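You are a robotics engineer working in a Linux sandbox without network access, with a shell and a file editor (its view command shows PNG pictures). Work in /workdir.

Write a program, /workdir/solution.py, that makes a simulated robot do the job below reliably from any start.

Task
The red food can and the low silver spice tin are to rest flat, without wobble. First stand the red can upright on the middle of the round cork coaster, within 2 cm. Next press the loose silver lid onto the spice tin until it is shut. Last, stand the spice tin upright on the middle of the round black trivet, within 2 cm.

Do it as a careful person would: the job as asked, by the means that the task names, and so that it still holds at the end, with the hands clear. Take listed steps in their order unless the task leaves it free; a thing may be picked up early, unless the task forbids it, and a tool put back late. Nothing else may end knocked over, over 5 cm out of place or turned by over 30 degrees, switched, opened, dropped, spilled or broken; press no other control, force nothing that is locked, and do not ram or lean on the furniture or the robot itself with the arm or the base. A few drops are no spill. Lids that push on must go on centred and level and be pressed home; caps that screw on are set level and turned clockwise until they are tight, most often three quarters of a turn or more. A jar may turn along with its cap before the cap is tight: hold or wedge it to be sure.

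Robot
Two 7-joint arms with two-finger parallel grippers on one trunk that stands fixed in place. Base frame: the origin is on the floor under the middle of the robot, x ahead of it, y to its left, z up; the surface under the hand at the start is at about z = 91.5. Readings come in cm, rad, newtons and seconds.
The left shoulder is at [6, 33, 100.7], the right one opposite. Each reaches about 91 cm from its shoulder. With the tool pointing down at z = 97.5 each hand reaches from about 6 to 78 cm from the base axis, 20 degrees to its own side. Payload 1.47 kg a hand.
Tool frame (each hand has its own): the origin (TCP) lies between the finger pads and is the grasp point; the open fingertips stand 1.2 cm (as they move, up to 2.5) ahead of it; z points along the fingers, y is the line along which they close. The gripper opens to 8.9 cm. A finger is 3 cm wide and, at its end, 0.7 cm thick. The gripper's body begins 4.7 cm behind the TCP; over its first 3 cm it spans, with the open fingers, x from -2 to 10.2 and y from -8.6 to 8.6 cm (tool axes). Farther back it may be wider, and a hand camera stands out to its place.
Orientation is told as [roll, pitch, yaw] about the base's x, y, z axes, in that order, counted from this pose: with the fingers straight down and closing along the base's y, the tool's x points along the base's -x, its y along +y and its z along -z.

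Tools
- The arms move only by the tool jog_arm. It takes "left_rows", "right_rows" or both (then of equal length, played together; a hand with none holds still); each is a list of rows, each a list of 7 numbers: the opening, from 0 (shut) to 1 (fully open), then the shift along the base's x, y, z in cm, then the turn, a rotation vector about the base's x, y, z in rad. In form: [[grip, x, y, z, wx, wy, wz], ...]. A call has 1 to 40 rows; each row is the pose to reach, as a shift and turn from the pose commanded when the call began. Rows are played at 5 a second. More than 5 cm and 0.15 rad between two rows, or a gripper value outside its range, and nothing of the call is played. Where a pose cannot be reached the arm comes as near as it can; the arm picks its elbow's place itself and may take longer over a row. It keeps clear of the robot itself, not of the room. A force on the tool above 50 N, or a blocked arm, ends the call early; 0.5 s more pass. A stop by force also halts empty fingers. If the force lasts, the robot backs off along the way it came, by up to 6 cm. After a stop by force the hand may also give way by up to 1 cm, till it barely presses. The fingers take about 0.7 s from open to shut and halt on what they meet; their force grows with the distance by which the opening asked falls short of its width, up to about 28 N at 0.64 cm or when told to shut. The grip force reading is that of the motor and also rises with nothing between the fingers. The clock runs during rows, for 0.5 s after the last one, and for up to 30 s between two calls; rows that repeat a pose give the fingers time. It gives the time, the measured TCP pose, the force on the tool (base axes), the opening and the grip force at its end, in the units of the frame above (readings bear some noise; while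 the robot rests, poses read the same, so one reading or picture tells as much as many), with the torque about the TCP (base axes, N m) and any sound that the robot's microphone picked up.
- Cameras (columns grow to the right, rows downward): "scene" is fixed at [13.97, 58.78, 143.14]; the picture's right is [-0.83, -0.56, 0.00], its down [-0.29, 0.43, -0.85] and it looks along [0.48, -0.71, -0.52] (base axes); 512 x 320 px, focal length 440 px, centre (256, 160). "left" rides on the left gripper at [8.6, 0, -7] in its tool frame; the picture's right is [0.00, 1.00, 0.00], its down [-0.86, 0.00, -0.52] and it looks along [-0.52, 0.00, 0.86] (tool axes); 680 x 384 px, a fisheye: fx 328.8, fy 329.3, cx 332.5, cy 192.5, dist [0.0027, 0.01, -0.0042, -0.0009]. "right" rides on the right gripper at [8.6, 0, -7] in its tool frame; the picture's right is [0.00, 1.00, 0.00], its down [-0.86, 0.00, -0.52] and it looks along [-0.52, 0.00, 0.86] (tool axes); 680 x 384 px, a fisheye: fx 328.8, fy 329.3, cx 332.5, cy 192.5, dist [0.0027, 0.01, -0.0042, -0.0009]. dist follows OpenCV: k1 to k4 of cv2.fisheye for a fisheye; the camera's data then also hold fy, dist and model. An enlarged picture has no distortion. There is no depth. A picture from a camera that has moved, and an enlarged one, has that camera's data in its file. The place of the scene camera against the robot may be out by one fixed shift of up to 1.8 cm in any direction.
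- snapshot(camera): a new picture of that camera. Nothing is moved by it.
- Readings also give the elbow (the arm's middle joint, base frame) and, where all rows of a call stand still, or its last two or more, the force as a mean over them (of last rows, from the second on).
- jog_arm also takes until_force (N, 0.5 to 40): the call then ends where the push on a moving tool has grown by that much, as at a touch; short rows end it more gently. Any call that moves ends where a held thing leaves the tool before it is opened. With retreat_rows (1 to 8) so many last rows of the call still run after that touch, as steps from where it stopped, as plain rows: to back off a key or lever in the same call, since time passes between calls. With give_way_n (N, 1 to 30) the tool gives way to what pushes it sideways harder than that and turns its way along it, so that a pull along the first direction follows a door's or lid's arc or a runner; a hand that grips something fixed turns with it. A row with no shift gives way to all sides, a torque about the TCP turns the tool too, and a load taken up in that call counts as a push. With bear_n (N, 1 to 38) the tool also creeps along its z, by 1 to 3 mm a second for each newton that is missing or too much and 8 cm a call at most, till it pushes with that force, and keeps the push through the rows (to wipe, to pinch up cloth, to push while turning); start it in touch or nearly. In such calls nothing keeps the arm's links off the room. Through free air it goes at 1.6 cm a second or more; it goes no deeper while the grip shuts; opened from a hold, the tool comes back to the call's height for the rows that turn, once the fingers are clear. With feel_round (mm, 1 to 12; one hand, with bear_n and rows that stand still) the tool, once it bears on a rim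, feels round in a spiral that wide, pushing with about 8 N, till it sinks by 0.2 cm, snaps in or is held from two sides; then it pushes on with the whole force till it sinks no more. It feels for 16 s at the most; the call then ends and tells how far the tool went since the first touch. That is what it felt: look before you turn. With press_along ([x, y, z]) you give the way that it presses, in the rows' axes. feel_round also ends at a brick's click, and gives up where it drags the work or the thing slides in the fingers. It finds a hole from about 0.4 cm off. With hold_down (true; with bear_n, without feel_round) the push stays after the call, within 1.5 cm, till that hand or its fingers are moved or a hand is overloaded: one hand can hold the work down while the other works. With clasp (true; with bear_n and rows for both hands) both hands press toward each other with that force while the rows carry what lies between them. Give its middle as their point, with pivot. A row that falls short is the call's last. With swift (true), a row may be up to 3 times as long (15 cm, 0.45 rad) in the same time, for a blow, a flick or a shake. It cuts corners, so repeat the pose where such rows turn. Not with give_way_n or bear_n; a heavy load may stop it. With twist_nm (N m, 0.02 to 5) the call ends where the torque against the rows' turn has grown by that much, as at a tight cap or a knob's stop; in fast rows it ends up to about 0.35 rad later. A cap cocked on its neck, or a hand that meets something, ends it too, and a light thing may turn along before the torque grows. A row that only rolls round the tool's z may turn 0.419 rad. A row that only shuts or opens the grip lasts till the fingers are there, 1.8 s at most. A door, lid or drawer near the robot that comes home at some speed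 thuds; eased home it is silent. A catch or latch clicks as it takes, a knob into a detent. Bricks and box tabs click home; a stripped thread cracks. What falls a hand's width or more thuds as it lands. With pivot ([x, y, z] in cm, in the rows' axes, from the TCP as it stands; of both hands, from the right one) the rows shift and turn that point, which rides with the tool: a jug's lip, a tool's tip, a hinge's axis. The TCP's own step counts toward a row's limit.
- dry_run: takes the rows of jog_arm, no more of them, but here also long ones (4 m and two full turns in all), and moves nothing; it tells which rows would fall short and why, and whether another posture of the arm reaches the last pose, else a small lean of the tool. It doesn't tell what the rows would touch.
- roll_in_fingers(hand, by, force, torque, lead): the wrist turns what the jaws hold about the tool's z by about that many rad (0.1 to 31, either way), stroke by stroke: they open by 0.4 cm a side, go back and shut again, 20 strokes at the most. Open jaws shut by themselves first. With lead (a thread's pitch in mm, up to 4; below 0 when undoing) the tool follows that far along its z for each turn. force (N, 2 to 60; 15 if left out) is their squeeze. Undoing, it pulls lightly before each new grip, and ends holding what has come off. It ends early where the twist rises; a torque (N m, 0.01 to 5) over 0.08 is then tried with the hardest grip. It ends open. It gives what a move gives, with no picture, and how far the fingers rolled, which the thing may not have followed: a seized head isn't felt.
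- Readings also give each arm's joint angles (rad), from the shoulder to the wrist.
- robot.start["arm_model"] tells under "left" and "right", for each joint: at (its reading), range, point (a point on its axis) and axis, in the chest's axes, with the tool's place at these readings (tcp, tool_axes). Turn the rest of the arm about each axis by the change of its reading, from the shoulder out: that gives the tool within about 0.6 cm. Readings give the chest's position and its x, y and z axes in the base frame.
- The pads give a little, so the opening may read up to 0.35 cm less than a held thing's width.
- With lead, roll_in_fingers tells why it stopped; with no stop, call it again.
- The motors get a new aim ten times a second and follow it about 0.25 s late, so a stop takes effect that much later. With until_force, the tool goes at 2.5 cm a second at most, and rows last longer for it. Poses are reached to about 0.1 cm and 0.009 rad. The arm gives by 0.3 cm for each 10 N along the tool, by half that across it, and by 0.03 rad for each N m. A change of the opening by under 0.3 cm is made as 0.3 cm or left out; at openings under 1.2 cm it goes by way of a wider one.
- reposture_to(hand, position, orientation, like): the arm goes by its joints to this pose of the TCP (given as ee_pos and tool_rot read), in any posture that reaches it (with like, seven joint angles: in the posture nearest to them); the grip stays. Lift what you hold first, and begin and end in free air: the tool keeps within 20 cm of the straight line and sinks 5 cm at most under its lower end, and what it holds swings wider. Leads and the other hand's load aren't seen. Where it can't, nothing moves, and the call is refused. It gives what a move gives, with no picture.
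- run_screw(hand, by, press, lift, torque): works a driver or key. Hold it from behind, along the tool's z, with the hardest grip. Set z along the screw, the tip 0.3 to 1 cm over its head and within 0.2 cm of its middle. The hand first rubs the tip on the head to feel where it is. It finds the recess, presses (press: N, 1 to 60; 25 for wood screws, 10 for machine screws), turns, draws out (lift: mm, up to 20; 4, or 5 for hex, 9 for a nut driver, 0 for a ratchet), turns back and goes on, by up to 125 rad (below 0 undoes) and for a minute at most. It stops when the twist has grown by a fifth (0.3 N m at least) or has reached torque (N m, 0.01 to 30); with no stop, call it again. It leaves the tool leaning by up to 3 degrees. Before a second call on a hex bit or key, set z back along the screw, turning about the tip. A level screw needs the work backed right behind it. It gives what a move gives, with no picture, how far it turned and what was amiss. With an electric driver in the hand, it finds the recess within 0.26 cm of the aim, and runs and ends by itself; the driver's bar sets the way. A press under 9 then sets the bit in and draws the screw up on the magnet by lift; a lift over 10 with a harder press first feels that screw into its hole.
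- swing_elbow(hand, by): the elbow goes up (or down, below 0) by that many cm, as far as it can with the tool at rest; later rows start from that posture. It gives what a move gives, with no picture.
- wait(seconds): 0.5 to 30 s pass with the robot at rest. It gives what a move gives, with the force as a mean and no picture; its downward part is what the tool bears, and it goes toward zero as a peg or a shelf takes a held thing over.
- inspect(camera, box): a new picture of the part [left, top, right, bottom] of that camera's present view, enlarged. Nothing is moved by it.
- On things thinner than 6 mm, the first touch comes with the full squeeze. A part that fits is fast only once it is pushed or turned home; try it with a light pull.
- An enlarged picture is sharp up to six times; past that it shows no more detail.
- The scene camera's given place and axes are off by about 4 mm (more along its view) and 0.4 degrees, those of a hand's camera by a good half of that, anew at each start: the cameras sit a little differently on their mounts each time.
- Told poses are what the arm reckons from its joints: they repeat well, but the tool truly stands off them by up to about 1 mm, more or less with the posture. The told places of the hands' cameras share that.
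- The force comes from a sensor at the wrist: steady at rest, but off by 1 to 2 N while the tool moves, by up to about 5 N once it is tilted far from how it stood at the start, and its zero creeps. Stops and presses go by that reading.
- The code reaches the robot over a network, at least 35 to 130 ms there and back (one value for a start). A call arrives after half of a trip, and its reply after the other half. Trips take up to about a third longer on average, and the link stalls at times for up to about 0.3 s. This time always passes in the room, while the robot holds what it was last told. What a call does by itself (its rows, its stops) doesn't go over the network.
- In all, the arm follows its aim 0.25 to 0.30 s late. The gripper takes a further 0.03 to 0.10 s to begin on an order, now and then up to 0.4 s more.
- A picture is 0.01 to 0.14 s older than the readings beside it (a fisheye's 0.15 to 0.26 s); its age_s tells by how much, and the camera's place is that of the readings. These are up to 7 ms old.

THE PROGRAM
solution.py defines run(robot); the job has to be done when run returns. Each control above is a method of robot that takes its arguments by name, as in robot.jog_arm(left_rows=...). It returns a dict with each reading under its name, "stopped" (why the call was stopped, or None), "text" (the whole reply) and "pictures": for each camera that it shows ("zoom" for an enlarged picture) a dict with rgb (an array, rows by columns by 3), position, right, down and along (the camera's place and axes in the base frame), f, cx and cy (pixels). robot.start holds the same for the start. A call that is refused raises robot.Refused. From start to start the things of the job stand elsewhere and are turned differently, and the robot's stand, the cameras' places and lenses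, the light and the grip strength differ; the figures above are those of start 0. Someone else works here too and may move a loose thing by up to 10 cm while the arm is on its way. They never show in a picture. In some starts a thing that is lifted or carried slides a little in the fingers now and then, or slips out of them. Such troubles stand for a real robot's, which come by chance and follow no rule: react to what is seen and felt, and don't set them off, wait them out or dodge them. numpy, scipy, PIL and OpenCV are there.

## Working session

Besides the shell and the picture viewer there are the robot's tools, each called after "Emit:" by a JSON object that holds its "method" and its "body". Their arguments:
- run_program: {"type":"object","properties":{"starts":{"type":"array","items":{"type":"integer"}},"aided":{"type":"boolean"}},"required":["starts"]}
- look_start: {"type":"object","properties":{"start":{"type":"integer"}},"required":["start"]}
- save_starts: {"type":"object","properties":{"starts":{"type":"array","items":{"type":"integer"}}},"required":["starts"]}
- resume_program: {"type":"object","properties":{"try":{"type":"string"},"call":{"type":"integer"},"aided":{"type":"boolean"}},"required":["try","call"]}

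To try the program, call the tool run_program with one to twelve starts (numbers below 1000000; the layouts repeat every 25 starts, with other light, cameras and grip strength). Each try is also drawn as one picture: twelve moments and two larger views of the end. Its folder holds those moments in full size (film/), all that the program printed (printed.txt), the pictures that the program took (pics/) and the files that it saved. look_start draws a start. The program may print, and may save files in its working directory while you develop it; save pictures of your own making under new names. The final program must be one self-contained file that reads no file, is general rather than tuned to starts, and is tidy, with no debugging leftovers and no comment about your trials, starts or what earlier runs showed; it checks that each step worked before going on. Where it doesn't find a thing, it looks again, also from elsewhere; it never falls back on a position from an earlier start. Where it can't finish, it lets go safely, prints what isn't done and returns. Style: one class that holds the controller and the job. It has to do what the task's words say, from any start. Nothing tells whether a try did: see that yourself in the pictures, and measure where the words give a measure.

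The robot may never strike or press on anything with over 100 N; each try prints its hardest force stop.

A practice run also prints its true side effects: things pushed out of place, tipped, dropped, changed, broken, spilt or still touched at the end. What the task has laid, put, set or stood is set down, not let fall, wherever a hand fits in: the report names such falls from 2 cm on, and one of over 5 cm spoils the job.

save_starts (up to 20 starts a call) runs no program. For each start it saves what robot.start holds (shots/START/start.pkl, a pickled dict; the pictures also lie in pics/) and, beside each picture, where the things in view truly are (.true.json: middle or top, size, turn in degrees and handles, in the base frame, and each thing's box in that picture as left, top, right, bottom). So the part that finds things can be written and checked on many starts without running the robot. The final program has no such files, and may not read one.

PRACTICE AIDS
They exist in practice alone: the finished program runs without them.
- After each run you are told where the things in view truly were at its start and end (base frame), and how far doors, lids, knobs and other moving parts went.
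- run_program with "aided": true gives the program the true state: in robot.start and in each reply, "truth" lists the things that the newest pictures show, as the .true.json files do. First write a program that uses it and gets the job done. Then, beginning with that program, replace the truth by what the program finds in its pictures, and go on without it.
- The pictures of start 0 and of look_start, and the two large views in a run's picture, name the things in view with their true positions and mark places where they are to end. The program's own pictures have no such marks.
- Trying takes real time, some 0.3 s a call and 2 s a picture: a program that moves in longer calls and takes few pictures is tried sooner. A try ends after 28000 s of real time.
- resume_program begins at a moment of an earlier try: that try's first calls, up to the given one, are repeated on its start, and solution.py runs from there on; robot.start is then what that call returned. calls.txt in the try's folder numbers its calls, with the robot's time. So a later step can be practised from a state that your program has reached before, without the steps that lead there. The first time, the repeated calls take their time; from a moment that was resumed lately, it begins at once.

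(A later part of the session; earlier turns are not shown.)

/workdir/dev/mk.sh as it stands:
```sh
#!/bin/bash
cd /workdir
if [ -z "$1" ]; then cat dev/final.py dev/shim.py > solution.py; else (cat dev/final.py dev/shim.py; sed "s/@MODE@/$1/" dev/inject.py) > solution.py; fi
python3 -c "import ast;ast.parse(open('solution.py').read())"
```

```bash
cd /workdir && sed -n 378,720p dev/final.py
```

```text
class Job:
    """Controller of the two arms, and the job done with it."""

    def __init__(self, robot):
        self.robot = robot
        self.now = robot.start
        chest = np.array(robot.start["chest position"])
        self.shoulder = {hand: chest + robot.start["arm_model"][hand]["point"][0] for hand in HANDS}
        self.grip = dict.fromkeys(HANDS, 1.0)
        self.mount = {}
        self.places = {}  # where each thing was last seen
        self.seen = set()  # the things that the latest picture confirmed
        self.dishes = []
        self.doubts = []  # (kind, place) where a close look showed no such thing
        self.setbacks = 0
        self.load = None
        self.askew = False  # the lid lies neither flat nor properly on the tin
        self.snapped = False
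        self.shut = False

    # Reach and room

    def bearing(self, hand, point):
        return np.arctan2(*(point[:2] - self.shoulder[hand][:2])[::-1])

    def pose(self, hand):
        """The hand's pose, with the yaw counted on through the range of the last joint."""
        tcp, (_, lean, yaw) = np.array(self.now[hand + "_ee_pos"]), self.now[hand + "_tool_rot"]
        rough = self.bearing(hand, tcp) + SIDE[hand] * (self.now[hand + "_joint angles"][6] + np.pi)
        return np.r_[tcp, yaw + 2 * np.pi * np.round((rough - yaw) / (2 * np.pi)), lean]

    def around_shoulder(self, hand, distance, bearing, height, lean):
        angle = SIDE[hand] * bearing
        tcp = self.shoulder[hand][:2] + distance * np.array([np.cos(angle), np.sin(angle)])
        return np.r_[tcp, COUNTER + height, angle + SIDE[hand] * np.pi, lean]

    def slack(self, hand, pose):
        """How much farther the arm could stretch at this pose."""
        fingers = tool_axes(pose)[:, 2]
        arm = pose[:3] - WRIST_BEHIND * fingers - self.shoulder[hand]
        along = arm @ fingers
        return ARM_LENGTH - np.hypot(along, np.linalg.norm(arm - along * fingers) - WRIST_OFFSET)

    def pulled_in(self, hand, pose, margin=0.8):
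        for _ in range(60):
            short = margin - self.slack(hand, pose)
            if short <= 0:
                break
            angle = self.bearing(hand, pose)
            pose = shifted(pose, -max(short, 0.1) * np.array([np.cos(angle), np.sin(angle), 0]))
        return pose

    def others(self, *kinds):
        return {kind: top for kind, top in self.places.items() if kind not in kinds}

    def obstacles(self, *skip):
        """Rows of x, y, height of the top and radius."""
        rows = [(*top, RADIUS[kind]) for kind, top in self.others(*skip).items()]
        return np.array(rows + [(*top, RADIUS["dish"]) for top in self.dishes]).reshape(-1, 4)

    def clearance(self, hand, pose, obstacles, carried=None):
        """Least gap between the obstacles and the hand, the forearm and the foot of a carried kind of thing."""
        axes = tool_axes(pose)
        arm = pose[:3] - WRIST_BEHIND * axes[:, 2] - self.shoulder[hand]
        points = [pose[:3] + OUTLINE @ axes.T, self.shoulder[hand] + np.outer(np.linspace(0.55, 1, 8), arm) - 4.5 * UP]
        if carried:
            drop = HEIGHT[carried] - GRIP_DEPTH[carried] + (0.45 if carried == "lid" else 1.5)
            points.append(pose[:3] + RADIUS[carried] * circle(12) - drop * UP)
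        offsets = np.vstack(points)[:, None] - obstacles[:, :3]
        beside = np.hypot(offsets[..., 0], offsets[..., 1]) - obstacles[:, 3]
        return np.maximum(beside, 1.5 * offsets[..., 2]).min(initial=9.0)

    def route(self, hand, goal, skip=()):
        """Poses from here to the goal: up, around or over what is in the way, and down."""
        start = self.pose(hand)
        carried = self.load.kind if self.load else None
        obstacles = self.obstacles(carried, *skip)
        way = goal[:2] - start[:2]
        across = np.array([-way[1], way[0], 0]) / (np.linalg.norm(way) + 1e-6)
        margin = min(0.8, self.slack(hand, start), self.slack(hand, goal))
        wanted = min(1.6, *(self.clearance(hand, end, obstacles, carried) for end in (start, goal))) - 0.1
        detours = [(rise, swerve) for rise in (0, 2, 5, 9, 14) for swerve in (0, 4, -4, 8, -8, 12, -12, 16, -16)]
        best_gap, best_path = -np.inf, None
        for rise, swerve in sorted(detours, key=lambda d: (7 if carried else 2) * d[0] + abs(d[1])):
            height = max(start[2], goal[2]) + rise
            middle = shifted((start + goal) / 2, swerve * across)
            corners = [start, *(np.r_[pose[:2], height, pose[3:]] for pose in (start, middle, goal)), goal]
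            path = [self.pulled_in(hand, pose, margin) for a, b in zip(corners, corners[1:])
                    for pose in resampled([a, b], 2.0, 0.3)]
            gap = min(self.clearance(hand, pose, obstacles, carried) for pose in path)
            if gap >= wanted:
                return path
            if gap > best_gap + 0.1:
                best_gap, best_path = gap, path
        return best_path

    def stance(self, hand, kind, top, lean, base=None):
        """The best pose with this lean to hold a thing at this place, as (cost, pose), or None."""
        obstacles = self.obstacles(kind, base)
        favoured = (0.0, 0.7, -0.7)[self.setbacks % 3]
        options = []
        for twist in np.arange(-16, 17) * np.pi / 18:
            pose = grasp_pose(kind, top, self.bearing(hand, top) + SIDE[hand] * (np.pi + twist), lean)
            needed = [pose, shifted(pose, 2.5 * UP), backed(pose, top[2] + 3)]
            slack = min(self.slack(hand, each) for each in needed)
            if slack < 0.8:
                continue
            gap = self.clearance(hand, pose, obstacles)
            if base == "tin":
                aside = shifted(pose, 1.5 * UP - ASIDE * tool_axes(pose)[:, 0])
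                gap, slack = min(gap, self.clearance(hand, aside, obstacles, kind)), min(slack, self.slack(hand, aside))
            if gap > 0 and slack >= 0.8:
                cost = 6 * lean + 0.3 * abs(twist - favoured) + 2 * max(0, 2.5 - gap) ** 2 + 0.5 * max(0, 3 - slack)
                options.append((cost, pose))
        return min(options, key=lambda option: option[0], default=None)

    @staticmethod
    def top_on(kind, spot, base):
        return spot + UP * (SEATED - HEIGHT["tin"] if base == "tin" else HEIGHT[kind])

    def plan(self, kind, spot, base=None):
        """The hand and its poses to take a thing and stand it on a spot (the top of the base, if any), or None."""
        plans = []
        for hand in HANDS:
            for lean in LEANS[:1] if base == "tin" else LEANS:
                start = self.stance(hand, kind, self.places[kind], lean)
                end = start and self.stance(hand, kind, self.top_on(kind, spot, base), lean, base)
                if end:
                    plans.append(SimpleNamespace(cost=start[0] + end[0], hand=hand, start=start[1], end=end[1],
                                                 kind=kind, spot=spot, base=base))
        return min(plans, key=lambda plan: plan.cost, default=None)

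    def plan_to_free_spot(self, kind, partners):
        """A plan to move a thing onto bare counter, where one upright hand reaches it and each partner in turn."""
        rims = np.vstack([top + RADIUS[name] * circle(12) for name, top in self.places.items()])[:, :2]
        hull = ConvexHull(rims).equations
        obstacles = self.obstacles(kind)

        def reach(hand, point, height):
            return self.slack(hand, np.r_[point[:2], COUNTER + height, 0, 0])

        options = []
        for x in np.arange(rims[:, 0].min(), rims[:, 0].max(), 1.5):
            for y in np.arange(rims[:, 1].min(), rims[:, 1].max(), 1.5):
                spot = np.array([x, y, COUNTER])
                gaps = apart(obstacles.T, spot) - obstacles[:, 3] - RADIUS[kind]
                if (hull @ [x, y, 1]).max() > -2 or gaps.min() < 1.5 or apart(spot, self.places[kind]) < 3:
                    continue
                cost = 0.05 * apart(spot, self.places[kind])
                cost += max(0, 4 - (gaps - 0.25 * (obstacles[:, 2] - COUNTER)).min()) ** 2
                for partner, weight in zip(partners, (1.0, 0.05)):
                    nearest = max(reach(hand, self.places[partner], 6) for hand in HANDS)
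                    able = [hand for hand in HANDS if reach(hand, self.places[partner], 6) >= min(1.5, nearest)]
                    cost += weight * max(0, 4 - max(reach(hand, spot, 10) for hand in able)) ** 2
                options.append((cost, spot))
        tried = []
        for _, spot in sorted(options, key=lambda option: option[0]):
            if len(tried) < 25 and all(apart(spot, other) > 3 for other in tried):
                tried.append(spot)
                plan = self.plan(kind, spot)
                if plan:
                    return plan
        return None

    # Moving

    def note(self, reply):
        self.now = reply
        self.snapped |= "snap" in str(reply.get("heard"))
        return not reply["stopped"]

    def play(self, hand, poses, **options):
        """Run through the poses; False if the arm was stopped."""
        poses = list(poses)
        while poses:
            start = self.pose(hand)
            axes = Rotation.from_euler("xyz", self.now[hand + "_tool_rot"]).as_matrix() @ np.diag([-1, 1, -1])
            rows = []
            while poses and len(rows) < 40 and (not rows or abs(poses[0][3] - start[3]) < 2.9):
                pose = poses.pop(0)
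                turn = Rotation.from_matrix(tool_axes(pose) @ axes.T).as_rotvec()
                rows.append([self.grip[hand], *(pose - start)[:3].tolist(), *turn.tolist()])
            if not self.note(self.robot.jog_arm(**{hand + "_rows": rows}, **options)):
                return False
        return True

    def follow(self, hand, path, step=None, **options):
        step = step or (2.0 if self.load else 3.5)
        return self.play(hand, resampled([self.pose(hand), *path], step, 0.1 if self.load else 0.12) + path[-1:],
                         **options)

    def move(self, hand, goal, step=1.5, **options):
        return self.follow(hand, [goal], step, **options)

    def travel(self, hand, goal):
        return self.follow(hand, self.route(hand, goal))

    def stay(self, hand, rows, **options):
        return self.note(self.robot.jog_arm(**{hand + "_rows": [[self.grip[hand], 0, 0, 0, 0, 0, 0]] * rows}, **options))

    def set_grip(self, hand, opening):
        self.grip[hand] = opening
        self.stay(hand, 1)

    def gripping(self, hand):
        return self.now[hand + "_width"] > self.grip[hand] * OPEN_WIDTH + 0.2

    def park(self, hand):
        goal = self.around_shoulder(hand, *PARKED)
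        if np.linalg.norm(self.pose(hand) - goal) > 1:
            self.travel(hand, goal)

    def make_room(self, hand):
        self.park(HANDS[hand == "left"])

    def hover_pose(self, hand, pose):
        tops = [top[2] for top in self.places.values() if apart(top, pose) < 6]
        return self.pulled_in(hand, backed(pose, max(HOVER, max(tops, default=0) + 7)))

    def withdraw(self, hand):
        """Draw the empty hand back along its fingers, then up to where it sees the place."""
        here = self.pose(hand)
        hover = self.hover_pose(hand, here)
        self.follow(hand, [self.pulled_in(hand, backed(here, min(here[2] + 5, hover[2]))), hover], 1.5)

    # Looking

    def shoot(self, hand, reply=None):
        if reply is None:
            self.note(self.robot.wait(seconds=0.5))
            reply = self.robot.snapshot(camera=hand)
        return SimpleNamespace(hand=hand, picture=reply["pictures"][hand], tcp=self.pose(hand)[:3],
                               width=self.now[hand + "_width"])

    def heights(self, kind):
        """Where the top of a thing may be."""
        if kind in BASES:
            return [COUNTER + HEIGHT[kind]]
        return [COUNTER + HEIGHT[kind] + under for under in (0, HEIGHT["coaster" if kind == "can" else "trivet"])]

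    def survey(self):
        """Look over the counter from several sides and find all the things afresh; False if one is missing."""
        shots = [] if self.mount else [self.shoot(hand, self.robot.start) for hand in HANDS]
        for lookouts in LOOKOUTS:
            for hand in HANDS:
                self.make_room(hand)
                for lookout in lookouts:
                    self.travel(hand, self.around_shoulder(hand, *lookout))
                    shots.append(self.shoot(hand))
                if hand not in self.mount:
                    self.mount[hand] = calibrate([shot.picture for shot in shots if shot.hand == hand])
            views = [make_view(shot, self.mount[shot.hand]) for shot in shots]
            found = self.find_all(views)
            if min(score for score, _ in found.values()) > 0.3:
                break
        self.places = {kind: top for kind, (score, top) in found.items() if score > 0.19}
        self.shut &= "lid" not in self.places
        self.seen = set()
        if len(self.places) < len(found):
            return False
        self.dishes = []
        middle = np.mean([top for kind, top in self.places.items() if kind not in BASES], 0)
        for score, top in detect("dish", views, middle, 32, [COUNTER + HEIGHT["dish"]], self.places):
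            obstacles = self.obstacles()
            if score > 0.22 and (apart(obstacles.T, top) > obstacles[:, 3] + RADIUS["dish"] - 1).all():
                self.dishes.append(top)
        return True

    def credit(self, kind, top, can):
        """How far to trust a find: less out of reach, far from the can, or where a close look showed nothing."""
        flaws = sum(name == kind and apart(top, where) < 2.5 for name, where in self.doubts)
        flaws += min(apart(top, shoulder) for shoulder in self.shoulder.values()) > 83
        flaws += kind != "trivet" and can is not None and apart(top, can) > 46
        return 0.55 ** flaws

    def find_all(self, views):
        """The best (score, place) for each thing; the tin counts as one thing with its lid or as two."""
        found = {}

        def best(kind):
            blockers = {name: top for name, (score, top) in found.items() if score > 0.25}
            options = [(score * self.credit(kind, top, blockers.get("can")), top)
                       for score, top in detect(kind, views, (45, 5), 68, self.heights(kind), blockers)]
            return max(options, key=lambda option: option[0], default=(0.0, None))

        found["can"] = best("can")
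        lidded = best("lidded tin")
        for kind in ("tin", "lid"):
            found[kind] = best(kind)
        if lidded[0] > max(0.25, (found["tin"][0] + found["lid"][0]) / 2):
            found = {"can": found["can"], "lidded tin": lidded}
        for kind in BASES:
            found[kind] = best(kind)
        return found

    def locate(self, view, kind, near, blockers):
        """The thing's place if the view shows it beyond doubt within 12 cm of `near`, else None."""
        heights = sorted({round(near[2], 1), COUNTER + HEIGHT[kind]})
        for score, top in detect(kind, [view], near, 12, heights, blockers)[:5]:
            if score < (0.33 if kind in BASES else 0.18):
                break
            if kind in BASES:
                return top
            for z in self.heights(kind)[::-1]:  # highest first: an inner ring of a top can pass for a lower rim
                place, support = measure(view, kind, in_line(view, top, z), self.heights(kind), blockers)
                if support > 0.58 and place[2] in self.heights(kind):
                    return place
        return None

    def look(self, hand, *targets):
        """Take a picture, place the targets anew, and notice any other thing in plain sight that has moved."""
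        view = make_view(self.shoot(hand), self.mount[hand])
        carried = self.load.kind if self.load else None
        if carried:
            self.places[carried] = self.load_top()
        self.seen = set()
        for kind in sorted(self.others(carried), key=lambda name: (name in BASES, name not in targets)):
            was, blockers = self.places[kind], self.others(kind)
            plain = apart(was, view.origin) < 28 and in_sight(view, was + RIM[kind] * circle(36), blockers).mean() > 0.7
            top = self.locate(view, kind, was, blockers) if plain or kind in targets else None
            if top is not None:
                self.seen.add(kind)
                if kind in targets or apart(top, was) > 1.5:
                    self.places[kind] = top
        return view

    def side_steps(self, hand, pose, kind):
        """Free poses around this one for a look at a thing from each side."""
        carried = self.load.kind if self.load else None
        steps = [self.pulled_in(hand, shifted(pose, step)) for step in 8 * circle(4, pose[3] + np.pi)[[0, 2, 1, 3]]]
        return [step for step in steps if self.clearance(hand, step, self.obstacles(kind, carried), carried) > 1]

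    def peer(self, hand, kind):
        """Look for a thing from a few steps to each side of here."""
        for goal in self.side_steps(hand, self.pose(hand), kind):
            if not self.follow(hand, self.route(hand, goal, (kind,))):
                return False
            self.look(hand, kind)
            if kind in self.seen:
                return True
        return False
```

```bash
cd /workdir && sed -n 720,1051p dev/final.py
```

```text
    def visit(self, hand, pose, kind, *also):
        """Hover over a pose and look at the thing there; True if it is where it was thought to be."""
        was = self.places[kind]
        self.make_room(hand)
        self.travel(hand, self.hover_pose(hand, pose))
        self.look(hand, kind, *also)
        if kind not in self.seen and not self.peer(hand, kind):
            self.doubts.append((kind, self.places.pop(kind)))
            self.setbacks += 1
            return False
        return apart(was, self.places[kind]) < 1.5 and apart(self.pose(hand), self.hover_pose(hand, pose)) < 3

    # Handling

    def load_top(self):
        pose = self.pose(self.load.hand)
        return pose[:3] + tool_axes(pose) @ self.load.offset

    def pick(self, plan):
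        """Take the plan's thing in the hand."""
        if not self.visit(plan.hand, plan.start, plan.kind):
            return False
        if self.reach_for(plan.hand, plan.kind, *plan.start[3:]) and self.take_hold(plan.hand, plan.kind):
            return True
        self.back_off(plan.hand)
        return False

    def take_hold(self, hand, kind):
        """Close the fingers just enough for a full grip, so that they stay clear of a thing that slips out."""
        self.set_grip(hand, (2 * RADIUS[kind] - 1.05) / OPEN_WIDTH)
        if abs(self.now[hand + "_width"] - 2 * RADIUS[kind]) > 0.55:
            return False
        pose, top = self.pose(hand), self.places[kind]
        offset = (top - pose[:3]) @ tool_axes(pose) * [1, 0, 1]
        self.load = SimpleNamespace(hand=hand, kind=kind, offset=offset, offsets=[offset], rest=top)
        self.load.reference = unrolled(self.look(hand), kind, self.load_top())
        return True

    def back_off(self, hand):
        self.setbacks += 1
        self.set_grip(hand, 1.0)
        self.withdraw(hand)

    def reach_for(self, hand, kind, yaw, lean):
        """Measure a thing from just above it and lower the open fingers around it."""
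        was = self.places[kind]
        if not self.move(hand, backed(grasp_pose(kind, was, yaw, lean), was[2] + 3)):
            return False
        view = make_view(self.shoot(hand), self.mount[hand])
        top, support = measure(view, kind, was, [was[2]], self.others(kind))
        if support < 0.45 or np.linalg.norm(top - was) > 0.8:
            return False
        self.places[kind] = top
        goal = grasp_pose(kind, top, yaw, lean)
        return self.move(hand, backed(goal, top[2] + 2.3)) and self.move(hand, goal, 0.5, until_force=4)

    def holds(self, view):
        """Follow how the load sits in the fingers; False if it is gone or no longer safe to carry."""
        load = self.load
        if not self.gripping(load.hand):
            return False
        pose, top = self.pose(load.hand), self.load_top()
        if load.kind == "lid":
            measured, support = measure(view, "lid", top, [top[2]], {})
            if support > 0.4:
                if np.linalg.norm(measured - top) > 0.35:
                    return False
                load.offsets.append((measured - pose[:3]) @ tool_axes(pose))
                load.offset = np.mean(load.offsets, 0)
            return True
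        depth, match = sinking(view, load.kind, top, load.reference)
        if match < 0.12:
            return False
        if abs(depth) > 0.6:
            top = top - depth * UP
            load.offset = (top - pose[:3]) @ tool_axes(pose)
        load.reference = unrolled(view, load.kind, top)
        return top[2] > pose[2] + 0.3

    def would_rest(self, kind, point):
        """Whether a thing set down here would stand flat, on bare counter or well on a base."""
        return all(apart(point, top) > RADIUS[name] + RADIUS[kind] or name in BASES and apart(point, top) < RADIUS[name] - 2
                   for name, top in self.others(kind).items())

    def next_leg(self, goal, base):
        """The way to the next look at the load: straight up, or some way on but never half over the base."""
        load = self.load
        here = self.pose(load.hand)
        if goal[2] > here[2] + 0.5:
            return [np.r_[here[:2], min(goal[2], here[2] + 2.5), here[3:]]]
        path = self.route(load.hand, goal, (base,))
        stops = [i for i, pose in enumerate(path) if 4 < apart(pose, here) < 15 and apart(pose, goal) > 4
                 and pose[2] < goal[2] + 1 and self.would_rest(load.kind, pose)
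                 and (base is None or apart(pose, self.places[base]) > RADIUS[base] + RADIUS[load.kind] + 1)]
        return path[:stops[-1] + 1] if stops else path

    def bring(self, plan):
        """Carry the load low, leg by leg, till it hangs over the plan's spot or base; False if it stopped short."""
        load, hand, base = self.load, plan.hand, plan.base
        gap, aside = (1.0, ASIDE) if base == "tin" else (2.0, 0.0)
        lowest = load.rest[2] + 1.5
        for _ in range(16):
            if base and apart(plan.spot, self.places[base]) > 1.5:
                top = self.top_on(load.kind, self.places[base], base)
                stance = self.stance(hand, load.kind, top, plan.end[4], base)
                if stance is None:
                    return False
                plan.end = stance[1]
            plan.spot = self.places[base] if base else plan.spot
            top = np.r_[plan.spot[:2], max(plan.spot[2] + gap + HEIGHT[load.kind], lowest)]
            goal = np.r_[top - tool_axes(plan.end) @ (load.offset + [aside, 0, 0]), plan.end[3:]]
            leg = self.next_leg(goal, base)
            arrived = np.linalg.norm(leg[-1] - goal) < 0.3
            targets = [base] if arrived and base else []
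            care = {"until_force": 6} if targets else {}
            if not self.follow(hand, leg, **care) or not self.holds(self.look(hand, *targets)):
                return False
            if self.would_rest(load.kind, self.load_top()):
                load.rest = self.load_top()
            if arrived and base and base not in self.seen:
                if not self.peer(hand, base):
                    return False
            elif arrived and (base is None or apart(plan.spot, self.places[base]) < 1.0):
                plan.spot = self.places[base] if base else plan.spot
                return True
        return False

    def centre_load(self, point, lift=0.0):
        """Move the load level, to over this point."""
        hand = self.load.hand
        return self.move(hand, shifted(self.pose(hand), np.r_[(point - self.load_top())[:2], lift]))

    def set_down(self):
        """Lower the load till it touches and let go; if it would not stand flat here, where it last would."""
        load = self.load
        hand, kind = load.hand, load.kind
        if self.gripping(hand) and not self.would_rest(kind, self.load_top()):
            self.centre_load(self.load_top(), 1.0)
            goal = shifted(self.pose(hand), np.r_[(load.rest - self.load_top())[:2], 0])
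            self.follow(hand, self.route(hand, goal))
        floor = max([top[2] for name, top in self.others(kind).items()
                     if apart(top, self.load_top()) < RADIUS[name]], default=COUNTER)
        for force in (3, 5):
            fall = self.load_top()[2] - HEIGHT[kind] - floor
            if self.gripping(hand) and fall > (0.4 if force > 3 else -1):
                self.move(hand, shifted(self.pose(hand), -(fall + 1.0) * UP), 0.3, until_force=force)
        self.let_go(floor + HEIGHT[kind])

    def let_go(self, height):
        """Open the hand, draw it back and look where the load, its top at about this height, has come to rest."""
        hand, kind = self.load.hand, self.load.kind
        self.places[kind] = near = np.r_[self.load_top()[:2], height]
        self.load = None
        self.set_grip(hand, 1.0)
        self.withdraw(hand)
        view = self.look(hand, kind, *(base for base in BASES if apart(self.places[base], near) < 4))
        if kind == "lid" and kind not in self.seen:
            seated = self.locate(view, "lidded tin", np.r_[near[:2], self.places["tin"][2] + SEATED - HEIGHT["tin"]],
                                 self.others("lid", "tin"))
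            self.askew = seated is None
            if not self.askew:
                self.shut = apart(seated, self.places["tin"]) > 4  # the tin has come along with its lid
                self.places = {**self.others("lid", "tin"), "lidded tin": seated}

    def carry(self, plan):
        if plan is None:
            self.places.clear()
            self.setbacks += 1
        elif self.pick(plan):
            if self.bring(plan):
                self.centre_load(plan.spot)
            self.set_down()

    # The job

    def known(self, *kinds):
        """Whether these things are placed; if one has been lost, look for all of them again."""
        whole = {"can", *BASES, *(["lidded tin"] if "lidded tin" in self.places else ["tin", "lid"])}
        return (whole <= self.places.keys() or self.survey()) and all(kind in self.places for kind in kinds)

    def centred(self, kind, base):
        if not {kind, base} <= self.seen:
            return False
        top, under = self.places[kind], self.places[base]
        return apart(top, under) < 1.0 and abs(top[2] - HEIGHT[kind] - under[2]) < 0.9

    def stand(self, kind, base):
        """One go at standing a thing on the middle of a base; True once it is seen standing there."""
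        if not self.known(kind, base):
            return False
        plan = self.plan(kind, self.places[base], base)
        if plan is None:
            self.carry(self.plan_to_free_spot(kind, [base]))
            return False
        on_it = [kind] if apart(self.places[kind], self.places[base]) < 4 else []
        if not self.visit(plan.hand, plan.end, base, *on_it):
            return False
        if not self.centred(kind, base):
            self.carry(plan)
        return self.centred(kind, base)

    def put_lid_on(self):
        """One go at laying the lid into its seat on the tin, or at bringing the two within one hand's reach."""
        plan = self.plan("lid", self.places["tin"], "tin")
        if plan is None:
            if any(self.stance(hand, "lid", self.places["lid"], 0.0) for hand in HANDS):
                self.carry(self.plan_to_free_spot("tin", ["lid", "trivet"]))
            else:
                self.carry(self.plan_to_free_spot("lid", ["tin"]))
        elif self.visit(plan.hand, plan.end, "tin") and self.pick(plan):
            if self.bring(plan) and self.seat_lid(plan.hand):
                self.let_go(self.places["tin"][2] + SEATED - HEIGHT["tin"])
            else:
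                self.set_down()

    def seat_lid(self, hand):
        """Centre the held lid over the tin and lower it; False, with the lid raised again, if it stays on the rim."""
        tin, camera_side = self.places["tin"], tool_axes(self.pose(hand))[:, 0]
        aim = tin + (RIM_BIAS + (0.0, 0.1, -0.1)[self.setbacks % 3]) * camera_side
        seat = tin[2] + SEATED - HEIGHT["tin"]
        if not (self.centre_load(aim) and self.centre_load(aim, -0.5) and self.centre_load(aim)):
            return False
        for force in (2, 3):
            self.move(hand, shifted(self.pose(hand), (seat - 0.5 - self.load_top()[2]) * UP), 0.15, until_force=force)
            if self.load_top()[2] < seat + 0.25:
                return True
        self.setbacks += 1
        self.centre_load(self.load_top(), 1.5)
        return False

    def press_lid(self):
        """Press on the middle of the lid with the shut fingers, harder by steps, till it snaps home."""
        kind = "lidded tin"
        plan = self.plan(kind, self.places[kind] - HEIGHT[kind] * UP)
        if plan is None:
            self.places.clear()
            return
        hand = plan.hand
        if not self.visit(hand, plan.start, kind):
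            return
        over = np.r_[self.places[kind] + 4 * UP, plan.start[3:]]
        self.set_grip(hand, 0.0)
        self.snapped = False
        if self.move(hand, over) and not self.move(hand, shifted(over, -2.6 * UP), 0.3, until_force=4):
            for force in (15, 26, 38, 38):
                self.stay(hand, 5, bear_n=force, press_along=[0, 0, -1])
                if self.snapped:
                    self.stay(hand, 3, bear_n=force, press_along=[0, 0, -1])
                    break
        for _ in range(2):  # the aim lies below the tool after a press, so the first rise falls short
            self.move(hand, over)
        self.set_grip(hand, 1.0)
        self.withdraw(hand)
        self.look(hand, kind)
        self.shut = self.snapped
        if not self.shut:
            top = self.places.pop(kind)
            self.places.update(lid=top, tin=top - (HEIGHT[kind] - HEIGHT["tin"]) * UP)
            self.askew = True

    def lay_lid_flat(self):
        """Take up a lid that lies askew or gave no snap, by the two sides that are level, and lay it aside."""
        self.askew = False
        self.setbacks += 1
        plan = self.plan_to_free_spot("lid", ["tin"])
        if plan is None:
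            return
        hand, hover = plan.hand, self.hover_pose(plan.hand, plan.start)
        self.make_room(hand)
        views = []
        for goal in [hover, *self.side_steps(hand, hover, "lid")]:
            self.travel(hand, goal)
            views.append(make_view(self.shoot(hand), self.mount[hand]))
        top, axis, score = fit_slanted_lid(views, self.places["tin"])
        if score < 0.3:
            return
        self.places["lid"] = top
        yaws = np.arctan2(axis[1], axis[0]) + np.pi * np.arange(-3, 4) if axis[2] < 0.99 else plan.start[3:4]
        grasps = [np.r_[top + 0.6 * (UP - axis), yaw, 0.0] for yaw in yaws
                  if abs(yaw - self.bearing(hand, top) - SIDE[hand] * np.pi) < 2.8]
        obstacles = self.obstacles("lid", "tin")
        grasp = max(grasps, key=lambda pose: min(2, self.clearance(hand, pose, obstacles))
                    - 0.1 * abs(pose[3] - plan.start[3]))
        self.travel(hand, self.hover_pose(hand, grasp))
        self.move(hand, shifted(grasp, 5 * UP))
        if self.move(hand, grasp, 0.5, until_force=3) and self.take_hold(hand, "lid"):
            self.load.rest = plan.spot + HEIGHT["lid"] * UP
            self.centre_load(top + 6 * axis * (axis[2] < 0.9), 2.5 + 2 * np.hypot(*axis[:2]))
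            self.travel(hand, np.r_[plan.spot[:2], self.pose(hand)[2], plan.end[3], 0.0])
            self.set_down()
        else:
            self.back_off(hand)
            self.askew = True

    def shut_tin(self):
        """One go at shutting the tin; True once it is shut."""
        if self.askew:
            self.lay_lid_flat()
        elif self.known() and "lid" in self.places:
            self.put_lid_on()
        if "lidded tin" in self.places and not self.shut:
            self.press_lid()
        return self.shut

    def work(self):
        """Do the steps in their order, then look each over again; returns what is not done."""
        steps = (("the can is not on the middle of the coaster", lambda: self.stand("can", "coaster")),
                 ("the tin is not shut", self.shut_tin),
                 ("the tin is not on the middle of the trivet", lambda: self.shut and self.stand("lidded tin", "trivet")))
        for _ in range(2):
            for number, (_, step) in enumerate(steps):
                if not any(step() for _ in range(GOES)):
                    if number < 2 or self.shut:
                        return [text for text, _ in steps[number:]]
                    break
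        return [] if self.centred("lidded tin", "trivet") else [text for text, _ in steps[1:]]

    def run(self):
        try:
            undone = self.work()
        except self.robot.Refused as refusal:
            undone = [f"the job was broken off ({refusal})"]
        if self.load:
            self.set_down()
        for hand in HANDS:
            self.park(hand)
        print("Not done: " + "; ".join(undone) + "." if undone else "Done.")


def run(robot):
    Job(robot).run()
```

```bash
cd /workdir && dev/mk.sh lid,deaf && grep -n "^MODE" solution.py
```

```text
1110:MODE = "lid,deaf"
```

Emit:
{"method": "run_program", "body": {"starts": [300,307,308,310,312,313,314,315], "aided": true}}

```text
start 300: the program ran to its end; ended at 384 s after 277 calls; force stops 0; side effects: none; picture: runs/016_start300/film.png
truly, at the start (base frame, cm): can of tomatoes middle [54.0, 17.7, 97.8], turned -90.0 degrees; cork coaster middle [53.0, 20.0, 91.9], turned -90.0 degrees; spice tin middle [65.0, 16.4, 93.8], turned 138.0 degrees; trivet middle [51.3, -42.9, 92.4], turned -160.0 degrees; spice tin lid middle [64.0, 3.0, 92.1], turned -90.0 degrees
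truly, at the end (base frame, cm): can of tomatoes middle [53.2, 19.5, 97.8], turned -85.0 degrees; cork coaster middle [53.0, 19.9, 91.9], turned -90.0 degrees; spice tin middle [51.6, -43.4, 95.6], turned 130.0 degrees; trivet middle [51.3, -42.9, 92.4], turned -160.0 degrees; spice tin lid middle [51.6, -43.4, 97.6], turned 96.0 degrees
truly, parts that move: linen drawer slides from 0 (shut) to 360 (open) mm: 0 at the start, 0 to 0 on the way, 0 at the end; utensil drawer slides from 0 (shut) to 360 (open) mm: 0 at the start, 0 to 0 on the way, 0 at the end; cookbook cover turns from 0 (shut) to 175 (open) degrees: 0 at the start, 0 to 0 on the way, 0 at the end; first chapters of the cookbook turns from 0 (shut) to 165 (open) degrees: 0 at the start, 0 to 0 on the way, 0 at the end
Done.

start 307: the program ran to its end; ended at 410 s after 306 calls; force stops 0; side effects: none; picture: runs/016_start307/film.png
truly, at the start (base frame, cm): can of tomatoes middle [54.0, 22.7, 97.8], turned -90.0 degrees; cork coaster middle [53.0, 25.0, 91.9], turned -90.0 degrees; spice tin middle [62.7, -7.5, 93.8], turned -38.0 degrees; trivet middle [52.6, -35.8, 92.4], turned 107.0 degrees; spice tin lid middle [64.0, 8.0, 92.1], turned -90.0 degrees
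truly, at the end (base frame, cm): can of tomatoes middle [53.2, 25.1, 97.8], turned -88.0 degrees; cork coaster middle [53.0, 25.0, 91.9], turned -90.0 degrees; spice tin middle [53.0, -35.7, 95.6], turned -66.0 degrees; trivet middle [52.6, -35.8, 92.4], turned 107.0 degrees; spice tin lid middle [53.0, -35.8, 97.6], turned -135.0 degrees
truly, parts that move: utensil drawer slides from 0 (shut) to 360 (open) mm: 0 at the start, 0 to 0 on the way, 0 at the end; linen drawer slides from 0 (shut) to 360 (open) mm: 0 at the start, 0 to 0 on the way, 0 at the end; cookbook cover turns from 0 (shut) to 175 (open) degrees: 0 at the start, 0 to 0 on the way, 0 at the end
Done.

start 308: the program ran to its end; ended at 302 s after 225 calls; force stops 0; side effects: none; picture: runs/016_start308/film.png
truly, at the start (base frame, cm): can of tomatoes middle [22.1, 61.3, 97.8], turned -45.0 degrees; cork coaster middle [19.8, 62.2, 91.9], turned -45.0 degrees; spice tin middle [32.4, 50.9, 93.8], turned -143.0 degrees; trivet middle [57.4, 16.9, 92.4], turned 160.0 degrees; cornbread middle [20.8, 97.5, 94.1]; cast-iron skillet middle [14.1, 102.8, 94.4], turned 142.0 degrees; utensil drawer middle [16.6, 74.3, 78.4], slid to 0.0 (shut 0.0, open 36.0); empty ramekin middle [41.3, 74.8, 94.1], turned -45.0 degrees; honey ramekin middle [38.6, 87.4, 94.1], turned -45.0 degrees; honey dipper middle [41.2, 89.2, 96.2], turned -47.0 degrees; spice tin lid middle [39.6, 58.0, 92.1], turned -45.0 degrees
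truly, at the end (base frame, cm): can of tomatoes middle [19.8, 62.3, 97.8], turned -39.0 degrees; cork coaster middle [19.8, 62.2, 91.9], turned -45.0 degrees; spice tin middle [57.7, 17.3, 95.6], turned 162.0 degrees; trivet middle [57.4, 16.9, 92.4], turned 160.0 degrees; spice tin lid middle [57.7, 17.3, 97.6], turned -82.0 degrees; empty ramekin middle [41.3, 74.8, 94.1], turned -45.0 degrees; empty ramekin middle [65.7, 51.6, 94.1], turned -45.0 degrees
truly, parts that move: utensil drawer slides from 0 (shut) to 360 (open) mm: 0 at the start, 0 to 0 on the way, 0 at the end; linen drawer slides from 0 (shut) to 360 (open) mm: 0 at the start, 0 to 0 on the way, 0 at the end; cookbook cover turns from 0 (shut) to 175 (open) degrees: 0 at the start, 0 to 0 on the way, 0 at the end
Done.

start 310: the program ran to its end; ended at 412 s after 321 calls; force stops 0; side effects: none; picture: runs/016_start310/film.png
truly, at the start (base frame, cm): can of tomatoes middle [39.0, 17.7, 97.8], turned -90.0 degrees; cork coaster middle [38.0, 20.0, 91.9], turned -90.0 degrees; spice tin middle [62.8, -5.2, 93.8], turned -158.0 degrees; trivet middle [44.5, -16.8, 92.4], turned 174.0 degrees; spice tin lid middle [49.0, 3.0, 92.1], turned -90.0 degrees; empty ramekin middle [63.0, -20.0, 94.1], turned -90.0 degrees; empty ramekin middle [62.1, 13.7, 94.1], turned -90.0 degrees; teaspoon middle [65.9, -30.7, 95.5], turned 56.0 degrees; mustard ramekin middle [64.4, -32.7, 94.1], turned -90.0 degrees
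truly, at the end (base frame, cm): can of tomatoes middle [38.3, 19.9, 97.8], turned -87.0 degrees; cork coaster middle [38.0, 20.0, 91.9], turned -90.0 degrees; spice tin middle [44.7, -16.5, 95.6], turned -160.0 degrees; trivet middle [44.5, -16.8, 92.4], turned 174.0 degrees; spice tin lid middle [44.7, -16.5, 97.6], turned -111.0 degrees; cornbread middle [63.7, 44.2, 94.1]; cast-iron skillet middle [62.7, 52.7, 94.4], turned 97.0 degrees; teaspoon middle [65.9, -30.7, 95.5], turned 56.0 degrees; mustard ramekin middle [64.4, -32.7, 94.1], turned -90.0 degrees; utensil drawer middle [44.3, 30.7, 78.4], slid to 0.0 (shut 0.0, open 36.0)
truly, parts that move: cookbook cover turns from 0 (shut) to 175 (open) degrees: 0 at the start, 0 to 0 on the way, 0 at the end; first chapters of the cookbook turns from 0 (shut) to 165 (open) degrees: 0 at the start, 0 to 0 on the way, 0 at the end; utensil drawer slides from 0 (shut) to 360 (open) mm: 0 at the start, 0 to 0 on the way, 0 at the end; linen drawer slides from 0 (shut) to 360 (open) mm: 0 at the start, 0 to 0 on the way, 0 at the end
Done.

start 312: the program ran to its end; ended at 334 s after 239 calls; force stops 0; side effects: none; picture: runs/016_start312/film.png
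truly, at the start (base frame, cm): can of tomatoes middle [49.0, 22.7, 97.8], turned -90.0 degrees; cork coaster middle [48.0, 25.0, 91.9], turned -90.0 degrees; spice tin middle [56.0, -2.6, 93.8], turned -172.0 degrees; trivet middle [53.8, -36.1, 92.4], turned -53.0 degrees; spice tin lid middle [59.0, 8.0, 92.1], turned -90.0 degrees; empty ramekin middle [72.1, 18.7, 94.1], turned -90.0 degrees
truly, at the end (base frame, cm): can of tomatoes middle [48.1, 25.1, 97.8], turned -88.0 degrees; cork coaster middle [48.0, 25.0, 91.9], turned -90.0 degrees; spice tin middle [54.0, -36.0, 95.6], turned 161.0 degrees; trivet middle [53.8, -36.1, 92.4], turned -53.0 degrees; spice tin lid middle [54.0, -36.0, 97.6], turned -154.0 degrees
truly, parts that move: utensil drawer slides from 0 (shut) to 360 (open) mm: 0 at the start, 0 to 0 on the way, 0 at the end; cookbook cover turns from 0 (shut) to 175 (open) degrees: 0 at the start, 0 to 0 on the way, 0 at the end; first chapters of the cookbook turns from 0 (shut) to 165 (open) degrees: 0 at the start, 0 to 0 on the way, 0 at the end; linen drawer slides from 0 (shut) to 360 (open) mm: 0 at the start, 0 to 0 on the way, 0 at the end
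Done.

start 313: the program ran to its end; ended at 420 s after 300 calls; force stops 0; side effects: none; picture: runs/016_start313/film.png
truly, at the start (base frame, cm): can of tomatoes middle [54.0, 22.7, 97.8], turned -90.0 degrees; cork coaster middle [53.0, 25.0, 91.9], turned -90.0 degrees; spice tin middle [78.7, 3.1, 93.8], turned -2.0 degrees; trivet middle [52.7, -27.2, 92.4], turned -95.0 degrees; spice tin lid middle [64.0, 8.0, 92.1], turned -90.0 degrees
truly, at the end (base frame, cm): can of tomatoes middle [53.1, 24.9, 97.8], turned -88.0 degrees; cork coaster middle [53.0, 25.0, 91.9], turned -90.0 degrees; spice tin middle [53.0, -27.0, 95.6], turned -28.0 degrees; trivet middle [52.7, -27.2, 92.4], turned -95.0 degrees; spice tin lid middle [53.0, -27.0, 97.6], turned 146.0 degrees
truly, parts that move: utensil drawer slides from 0 (shut) to 360 (open) mm: 0 at the start, 0 to 0 on the way, 0 at the end; linen drawer slides from 0 (shut) to 360 (open) mm: 0 at the start, 0 to 0 on the way, 0 at the end; cookbook cover turns from 0 (shut) to 175 (open) degrees: 0 at the start, 0 to 0 on the way, 0 at the end
Done.

start 314: the program ran to its end; ended at 399 s after 282 calls; force stops 0; side effects: none; picture: runs/016_start314/film.png
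truly, at the start (base frame, cm): can of tomatoes middle [54.0, 22.7, 97.8], turned -90.0 degrees; cork coaster middle [53.0, 25.0, 91.9], turned -90.0 degrees; spice tin middle [78.6, 5.9, 93.8], turned 20.0 degrees; trivet middle [47.0, -25.6, 92.4], turned 43.0 degrees; spice tin lid middle [64.0, 8.0, 92.1], turned -90.0 degrees; linen drawer middle [59.3, -15.8, 78.4], slid to 0.0 (shut 0.0, open 36.0)
truly, at the end (base frame, cm): can of tomatoes middle [53.1, 25.1, 97.8], turned -87.0 degrees; cork coaster middle [53.0, 25.0, 91.9], turned -90.0 degrees; spice tin middle [47.3, -25.5, 95.6], turned 14.0 degrees; trivet middle [47.0, -25.6, 92.4], turned 43.0 degrees; spice tin lid middle [47.3, -25.5, 97.6], turned -40.0 degrees
truly, parts that move: linen drawer slides from 0 (shut) to 360 (open) mm: 0 at the start, 0 to 0 on the way, 0 at the end; utensil drawer slides from 0 (shut) to 360 (open) mm: 0 at the start, 0 to 0 on the way, 0 at the end; cookbook cover turns from 0 (shut) to 175 (open) degrees: 0 at the start, 0 to 0 on the way, 0 at the end
Done.

start 315: the program ran to its end; ended at 330 s after 234 calls; force stops 0; side effects: none; picture: runs/016_start315/film.png
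truly, at the start (base frame, cm): can of tomatoes middle [49.0, 22.7, 97.8], turned -90.0 degrees; cork coaster middle [48.0, 25.0, 91.9], turned -90.0 degrees; spice tin middle [58.1, -2.3, 93.8], turned 99.0 degrees; trivet middle [48.5, -31.6, 92.4], turned 156.0 degrees; spice tin lid middle [59.0, 8.0, 92.1], turned -90.0 degrees; empty ramekin middle [72.1, 18.7, 94.1], turned -90.0 degrees
truly, at the end (base frame, cm): can of tomatoes middle [48.3, 25.2, 97.8], turned -89.0 degrees; cork coaster middle [48.0, 25.0, 91.9], turned -90.0 degrees; spice tin middle [48.7, -31.6, 95.6], turned 51.0 degrees; trivet middle [48.5, -31.6, 92.4], turned 156.0 degrees; spice tin lid middle [48.7, -31.6, 97.6], turned -71.0 degrees
truly, parts that move: utensil drawer slides from 0 (shut) to 360 (open) mm: 0 at the start, 0 to 0 on the way, 0 at the end; cookbook cover turns from 0 (shut) to 175 (open) degrees: 0 at the start, 0 to 0 on the way, 0 at the end; first chapters of the cookbook turns from 0 (shut) to 165 (open) degrees: 0 at the start, 0 to 0 on the way, 0 at the end; linen drawer slides from 0 (shut) to 360 (open) mm: 0 at the start, 0 to 0 on the way, 0 at the end
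Done.
```

```bash
cd /workdir && python3 dev/summ.py 016
```

```text
016_start300 survey 1 1 (0.44, 'can') picks 6 snap 1 seat [[96.92]] 
   106.0:@ DROP lid [62.07, 17.12, 98.28] 7.4  106.0:bring=F 110.1:lay_lid_flat 
   :@ slanted ([60.5, 17.53, 95.39],[-0.75, 0.28, 0.6],0.38) 153.1:visit=F sink[tin]-0.08,0.23 
   :@ PRESS deaf 251.9:lay_lid_flat 
   :@ slanted ([54.85, -5.62, 96.34],[-0.03, 0.01, 1.0],0.73) sink[lidded tin]0.48,0.80 365.5:bring=F
016_start307 survey 1 1 (0.38, 'coaster') picks 6 snap 1 seat [[], [96.94], [96.96]] 
   137.5:@ DROP lid [55.1, -1.06, 98.29] 7.4  137.5:seat_lid=F 141.3:lay_lid_flat 
   :@ slanted ([53.77, -0.32, 95.72],[-0.72, 0.32, 0.61],0.53) 
   :@ PRESS weak 250.2:lay_lid_flat 
   :@ slanted ([57.5, -2.69, 96.37],[-0.01, -0.04, 1.0],0.64)
016_start308 survey 1 1 (0.43, 'coaster') picks 4 snap 1 seat [[96.95]] 
   102.6:@ DROP lid [34.77, 53.86, 98.34] 7.39  102.6:bring=F 106.6:lay_lid_flat 
   :@ slanted ([35.37, 54.86, 95.13],[0.43, 0.56, 0.7],0.75) 
   :@ PRESS deaf 208.1:lay_lid_flat 
   :@ slanted ([32.19, 50.91, 96.33],[-0.01, -0.02, 1.0],0.62) 236.8:! stopped in row 7 (left hand): the held thing left the tool; the commanded pose is now the measured one  [] [([41.52, 41.38, 98.83], 7.35)]
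016_start310 survey 1 1 (0.48, 'can') picks 7 snap 1 seat [[97.73, 97.62], [96.93], [97.68, 97.64], [96.98]] 
   100.9:@ DROP lid [50.89, 0.99, 98.32] 7.4  100.9:bring=F 140.5:seat_lid=F 
   :@ PRESS weak 212.4:lay_lid_flat 
   :@ slanted ([62.84, -5.19, 96.35],[-0.01, 0.02, 1.0],0.76) 286.7:seat_lid=F
016_start312 survey 1 1 (0.33, 'coaster') picks 5 snap 1 seat [[97.72, 97.64], [96.96]] 
   101.4:@ DROP lid [57.54, 6.0, 98.25] 7.41  101.4:bring=F 142.9:seat_lid=F 
   :@ PRESS deaf 221.7:lay_lid_flat 
   :@ slanted ([55.87, -2.67, 96.26],[-0.03, -0.02, 1.0],0.64)
016_start313 survey 1 1 (0.32, 'tin') picks 6 snap 1 seat [[96.98], [96.96]] 
   137.2:@ DROP lid [59.15, 3.86, 98.55] 7.44  137.2:bring=F 141.2:lay_lid_flat 
   :@ slanted ([58.24, 1.7, 95.17],[0.07, 0.64, 0.77],0.72) 
   :@ PRESS weak 248.6:lay_lid_flat 
   :@ slanted ([57.41, -3.58, 96.41],[-0.01, -0.02, 1.0],0.63)
016_start314 survey 1 2 (0.27, 'coaster') picks 5 snap 1 seat [[96.97]] 
   181.3:@ DROP lid [55.23, 1.36, 98.32] 7.4  181.3:bring=F 185.1:lay_lid_flat 
   :@ slanted ([56.0, 1.74, 95.57],[-0.01, 0.73, 0.69],0.47) 
   :@ PRESS deaf 295.8:lay_lid_flat 
   :@ slanted ([56.44, -3.88, 96.35],[-0.02, -0.03, 1.0],0.63)
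016_start315 survey 1 1 (0.39, 'can') picks 4 snap 1 seat [[97.09]] sink[can]1.92,0.50 
   103.4:@ DROP lid [54.83, 1.03, 98.33] 7.41  103.4:bring=F 107.4:lay_lid_flat 
   :@ slanted ([54.18, 1.3, 95.21],[-0.5, 0.46, 0.73],0.57) 
   :@ PRESS deaf 221.3:lay_lid_flat 
   :@ slanted ([57.86, -2.47, 96.2],[-0.0, -0.03, 1.0],0.60)
```

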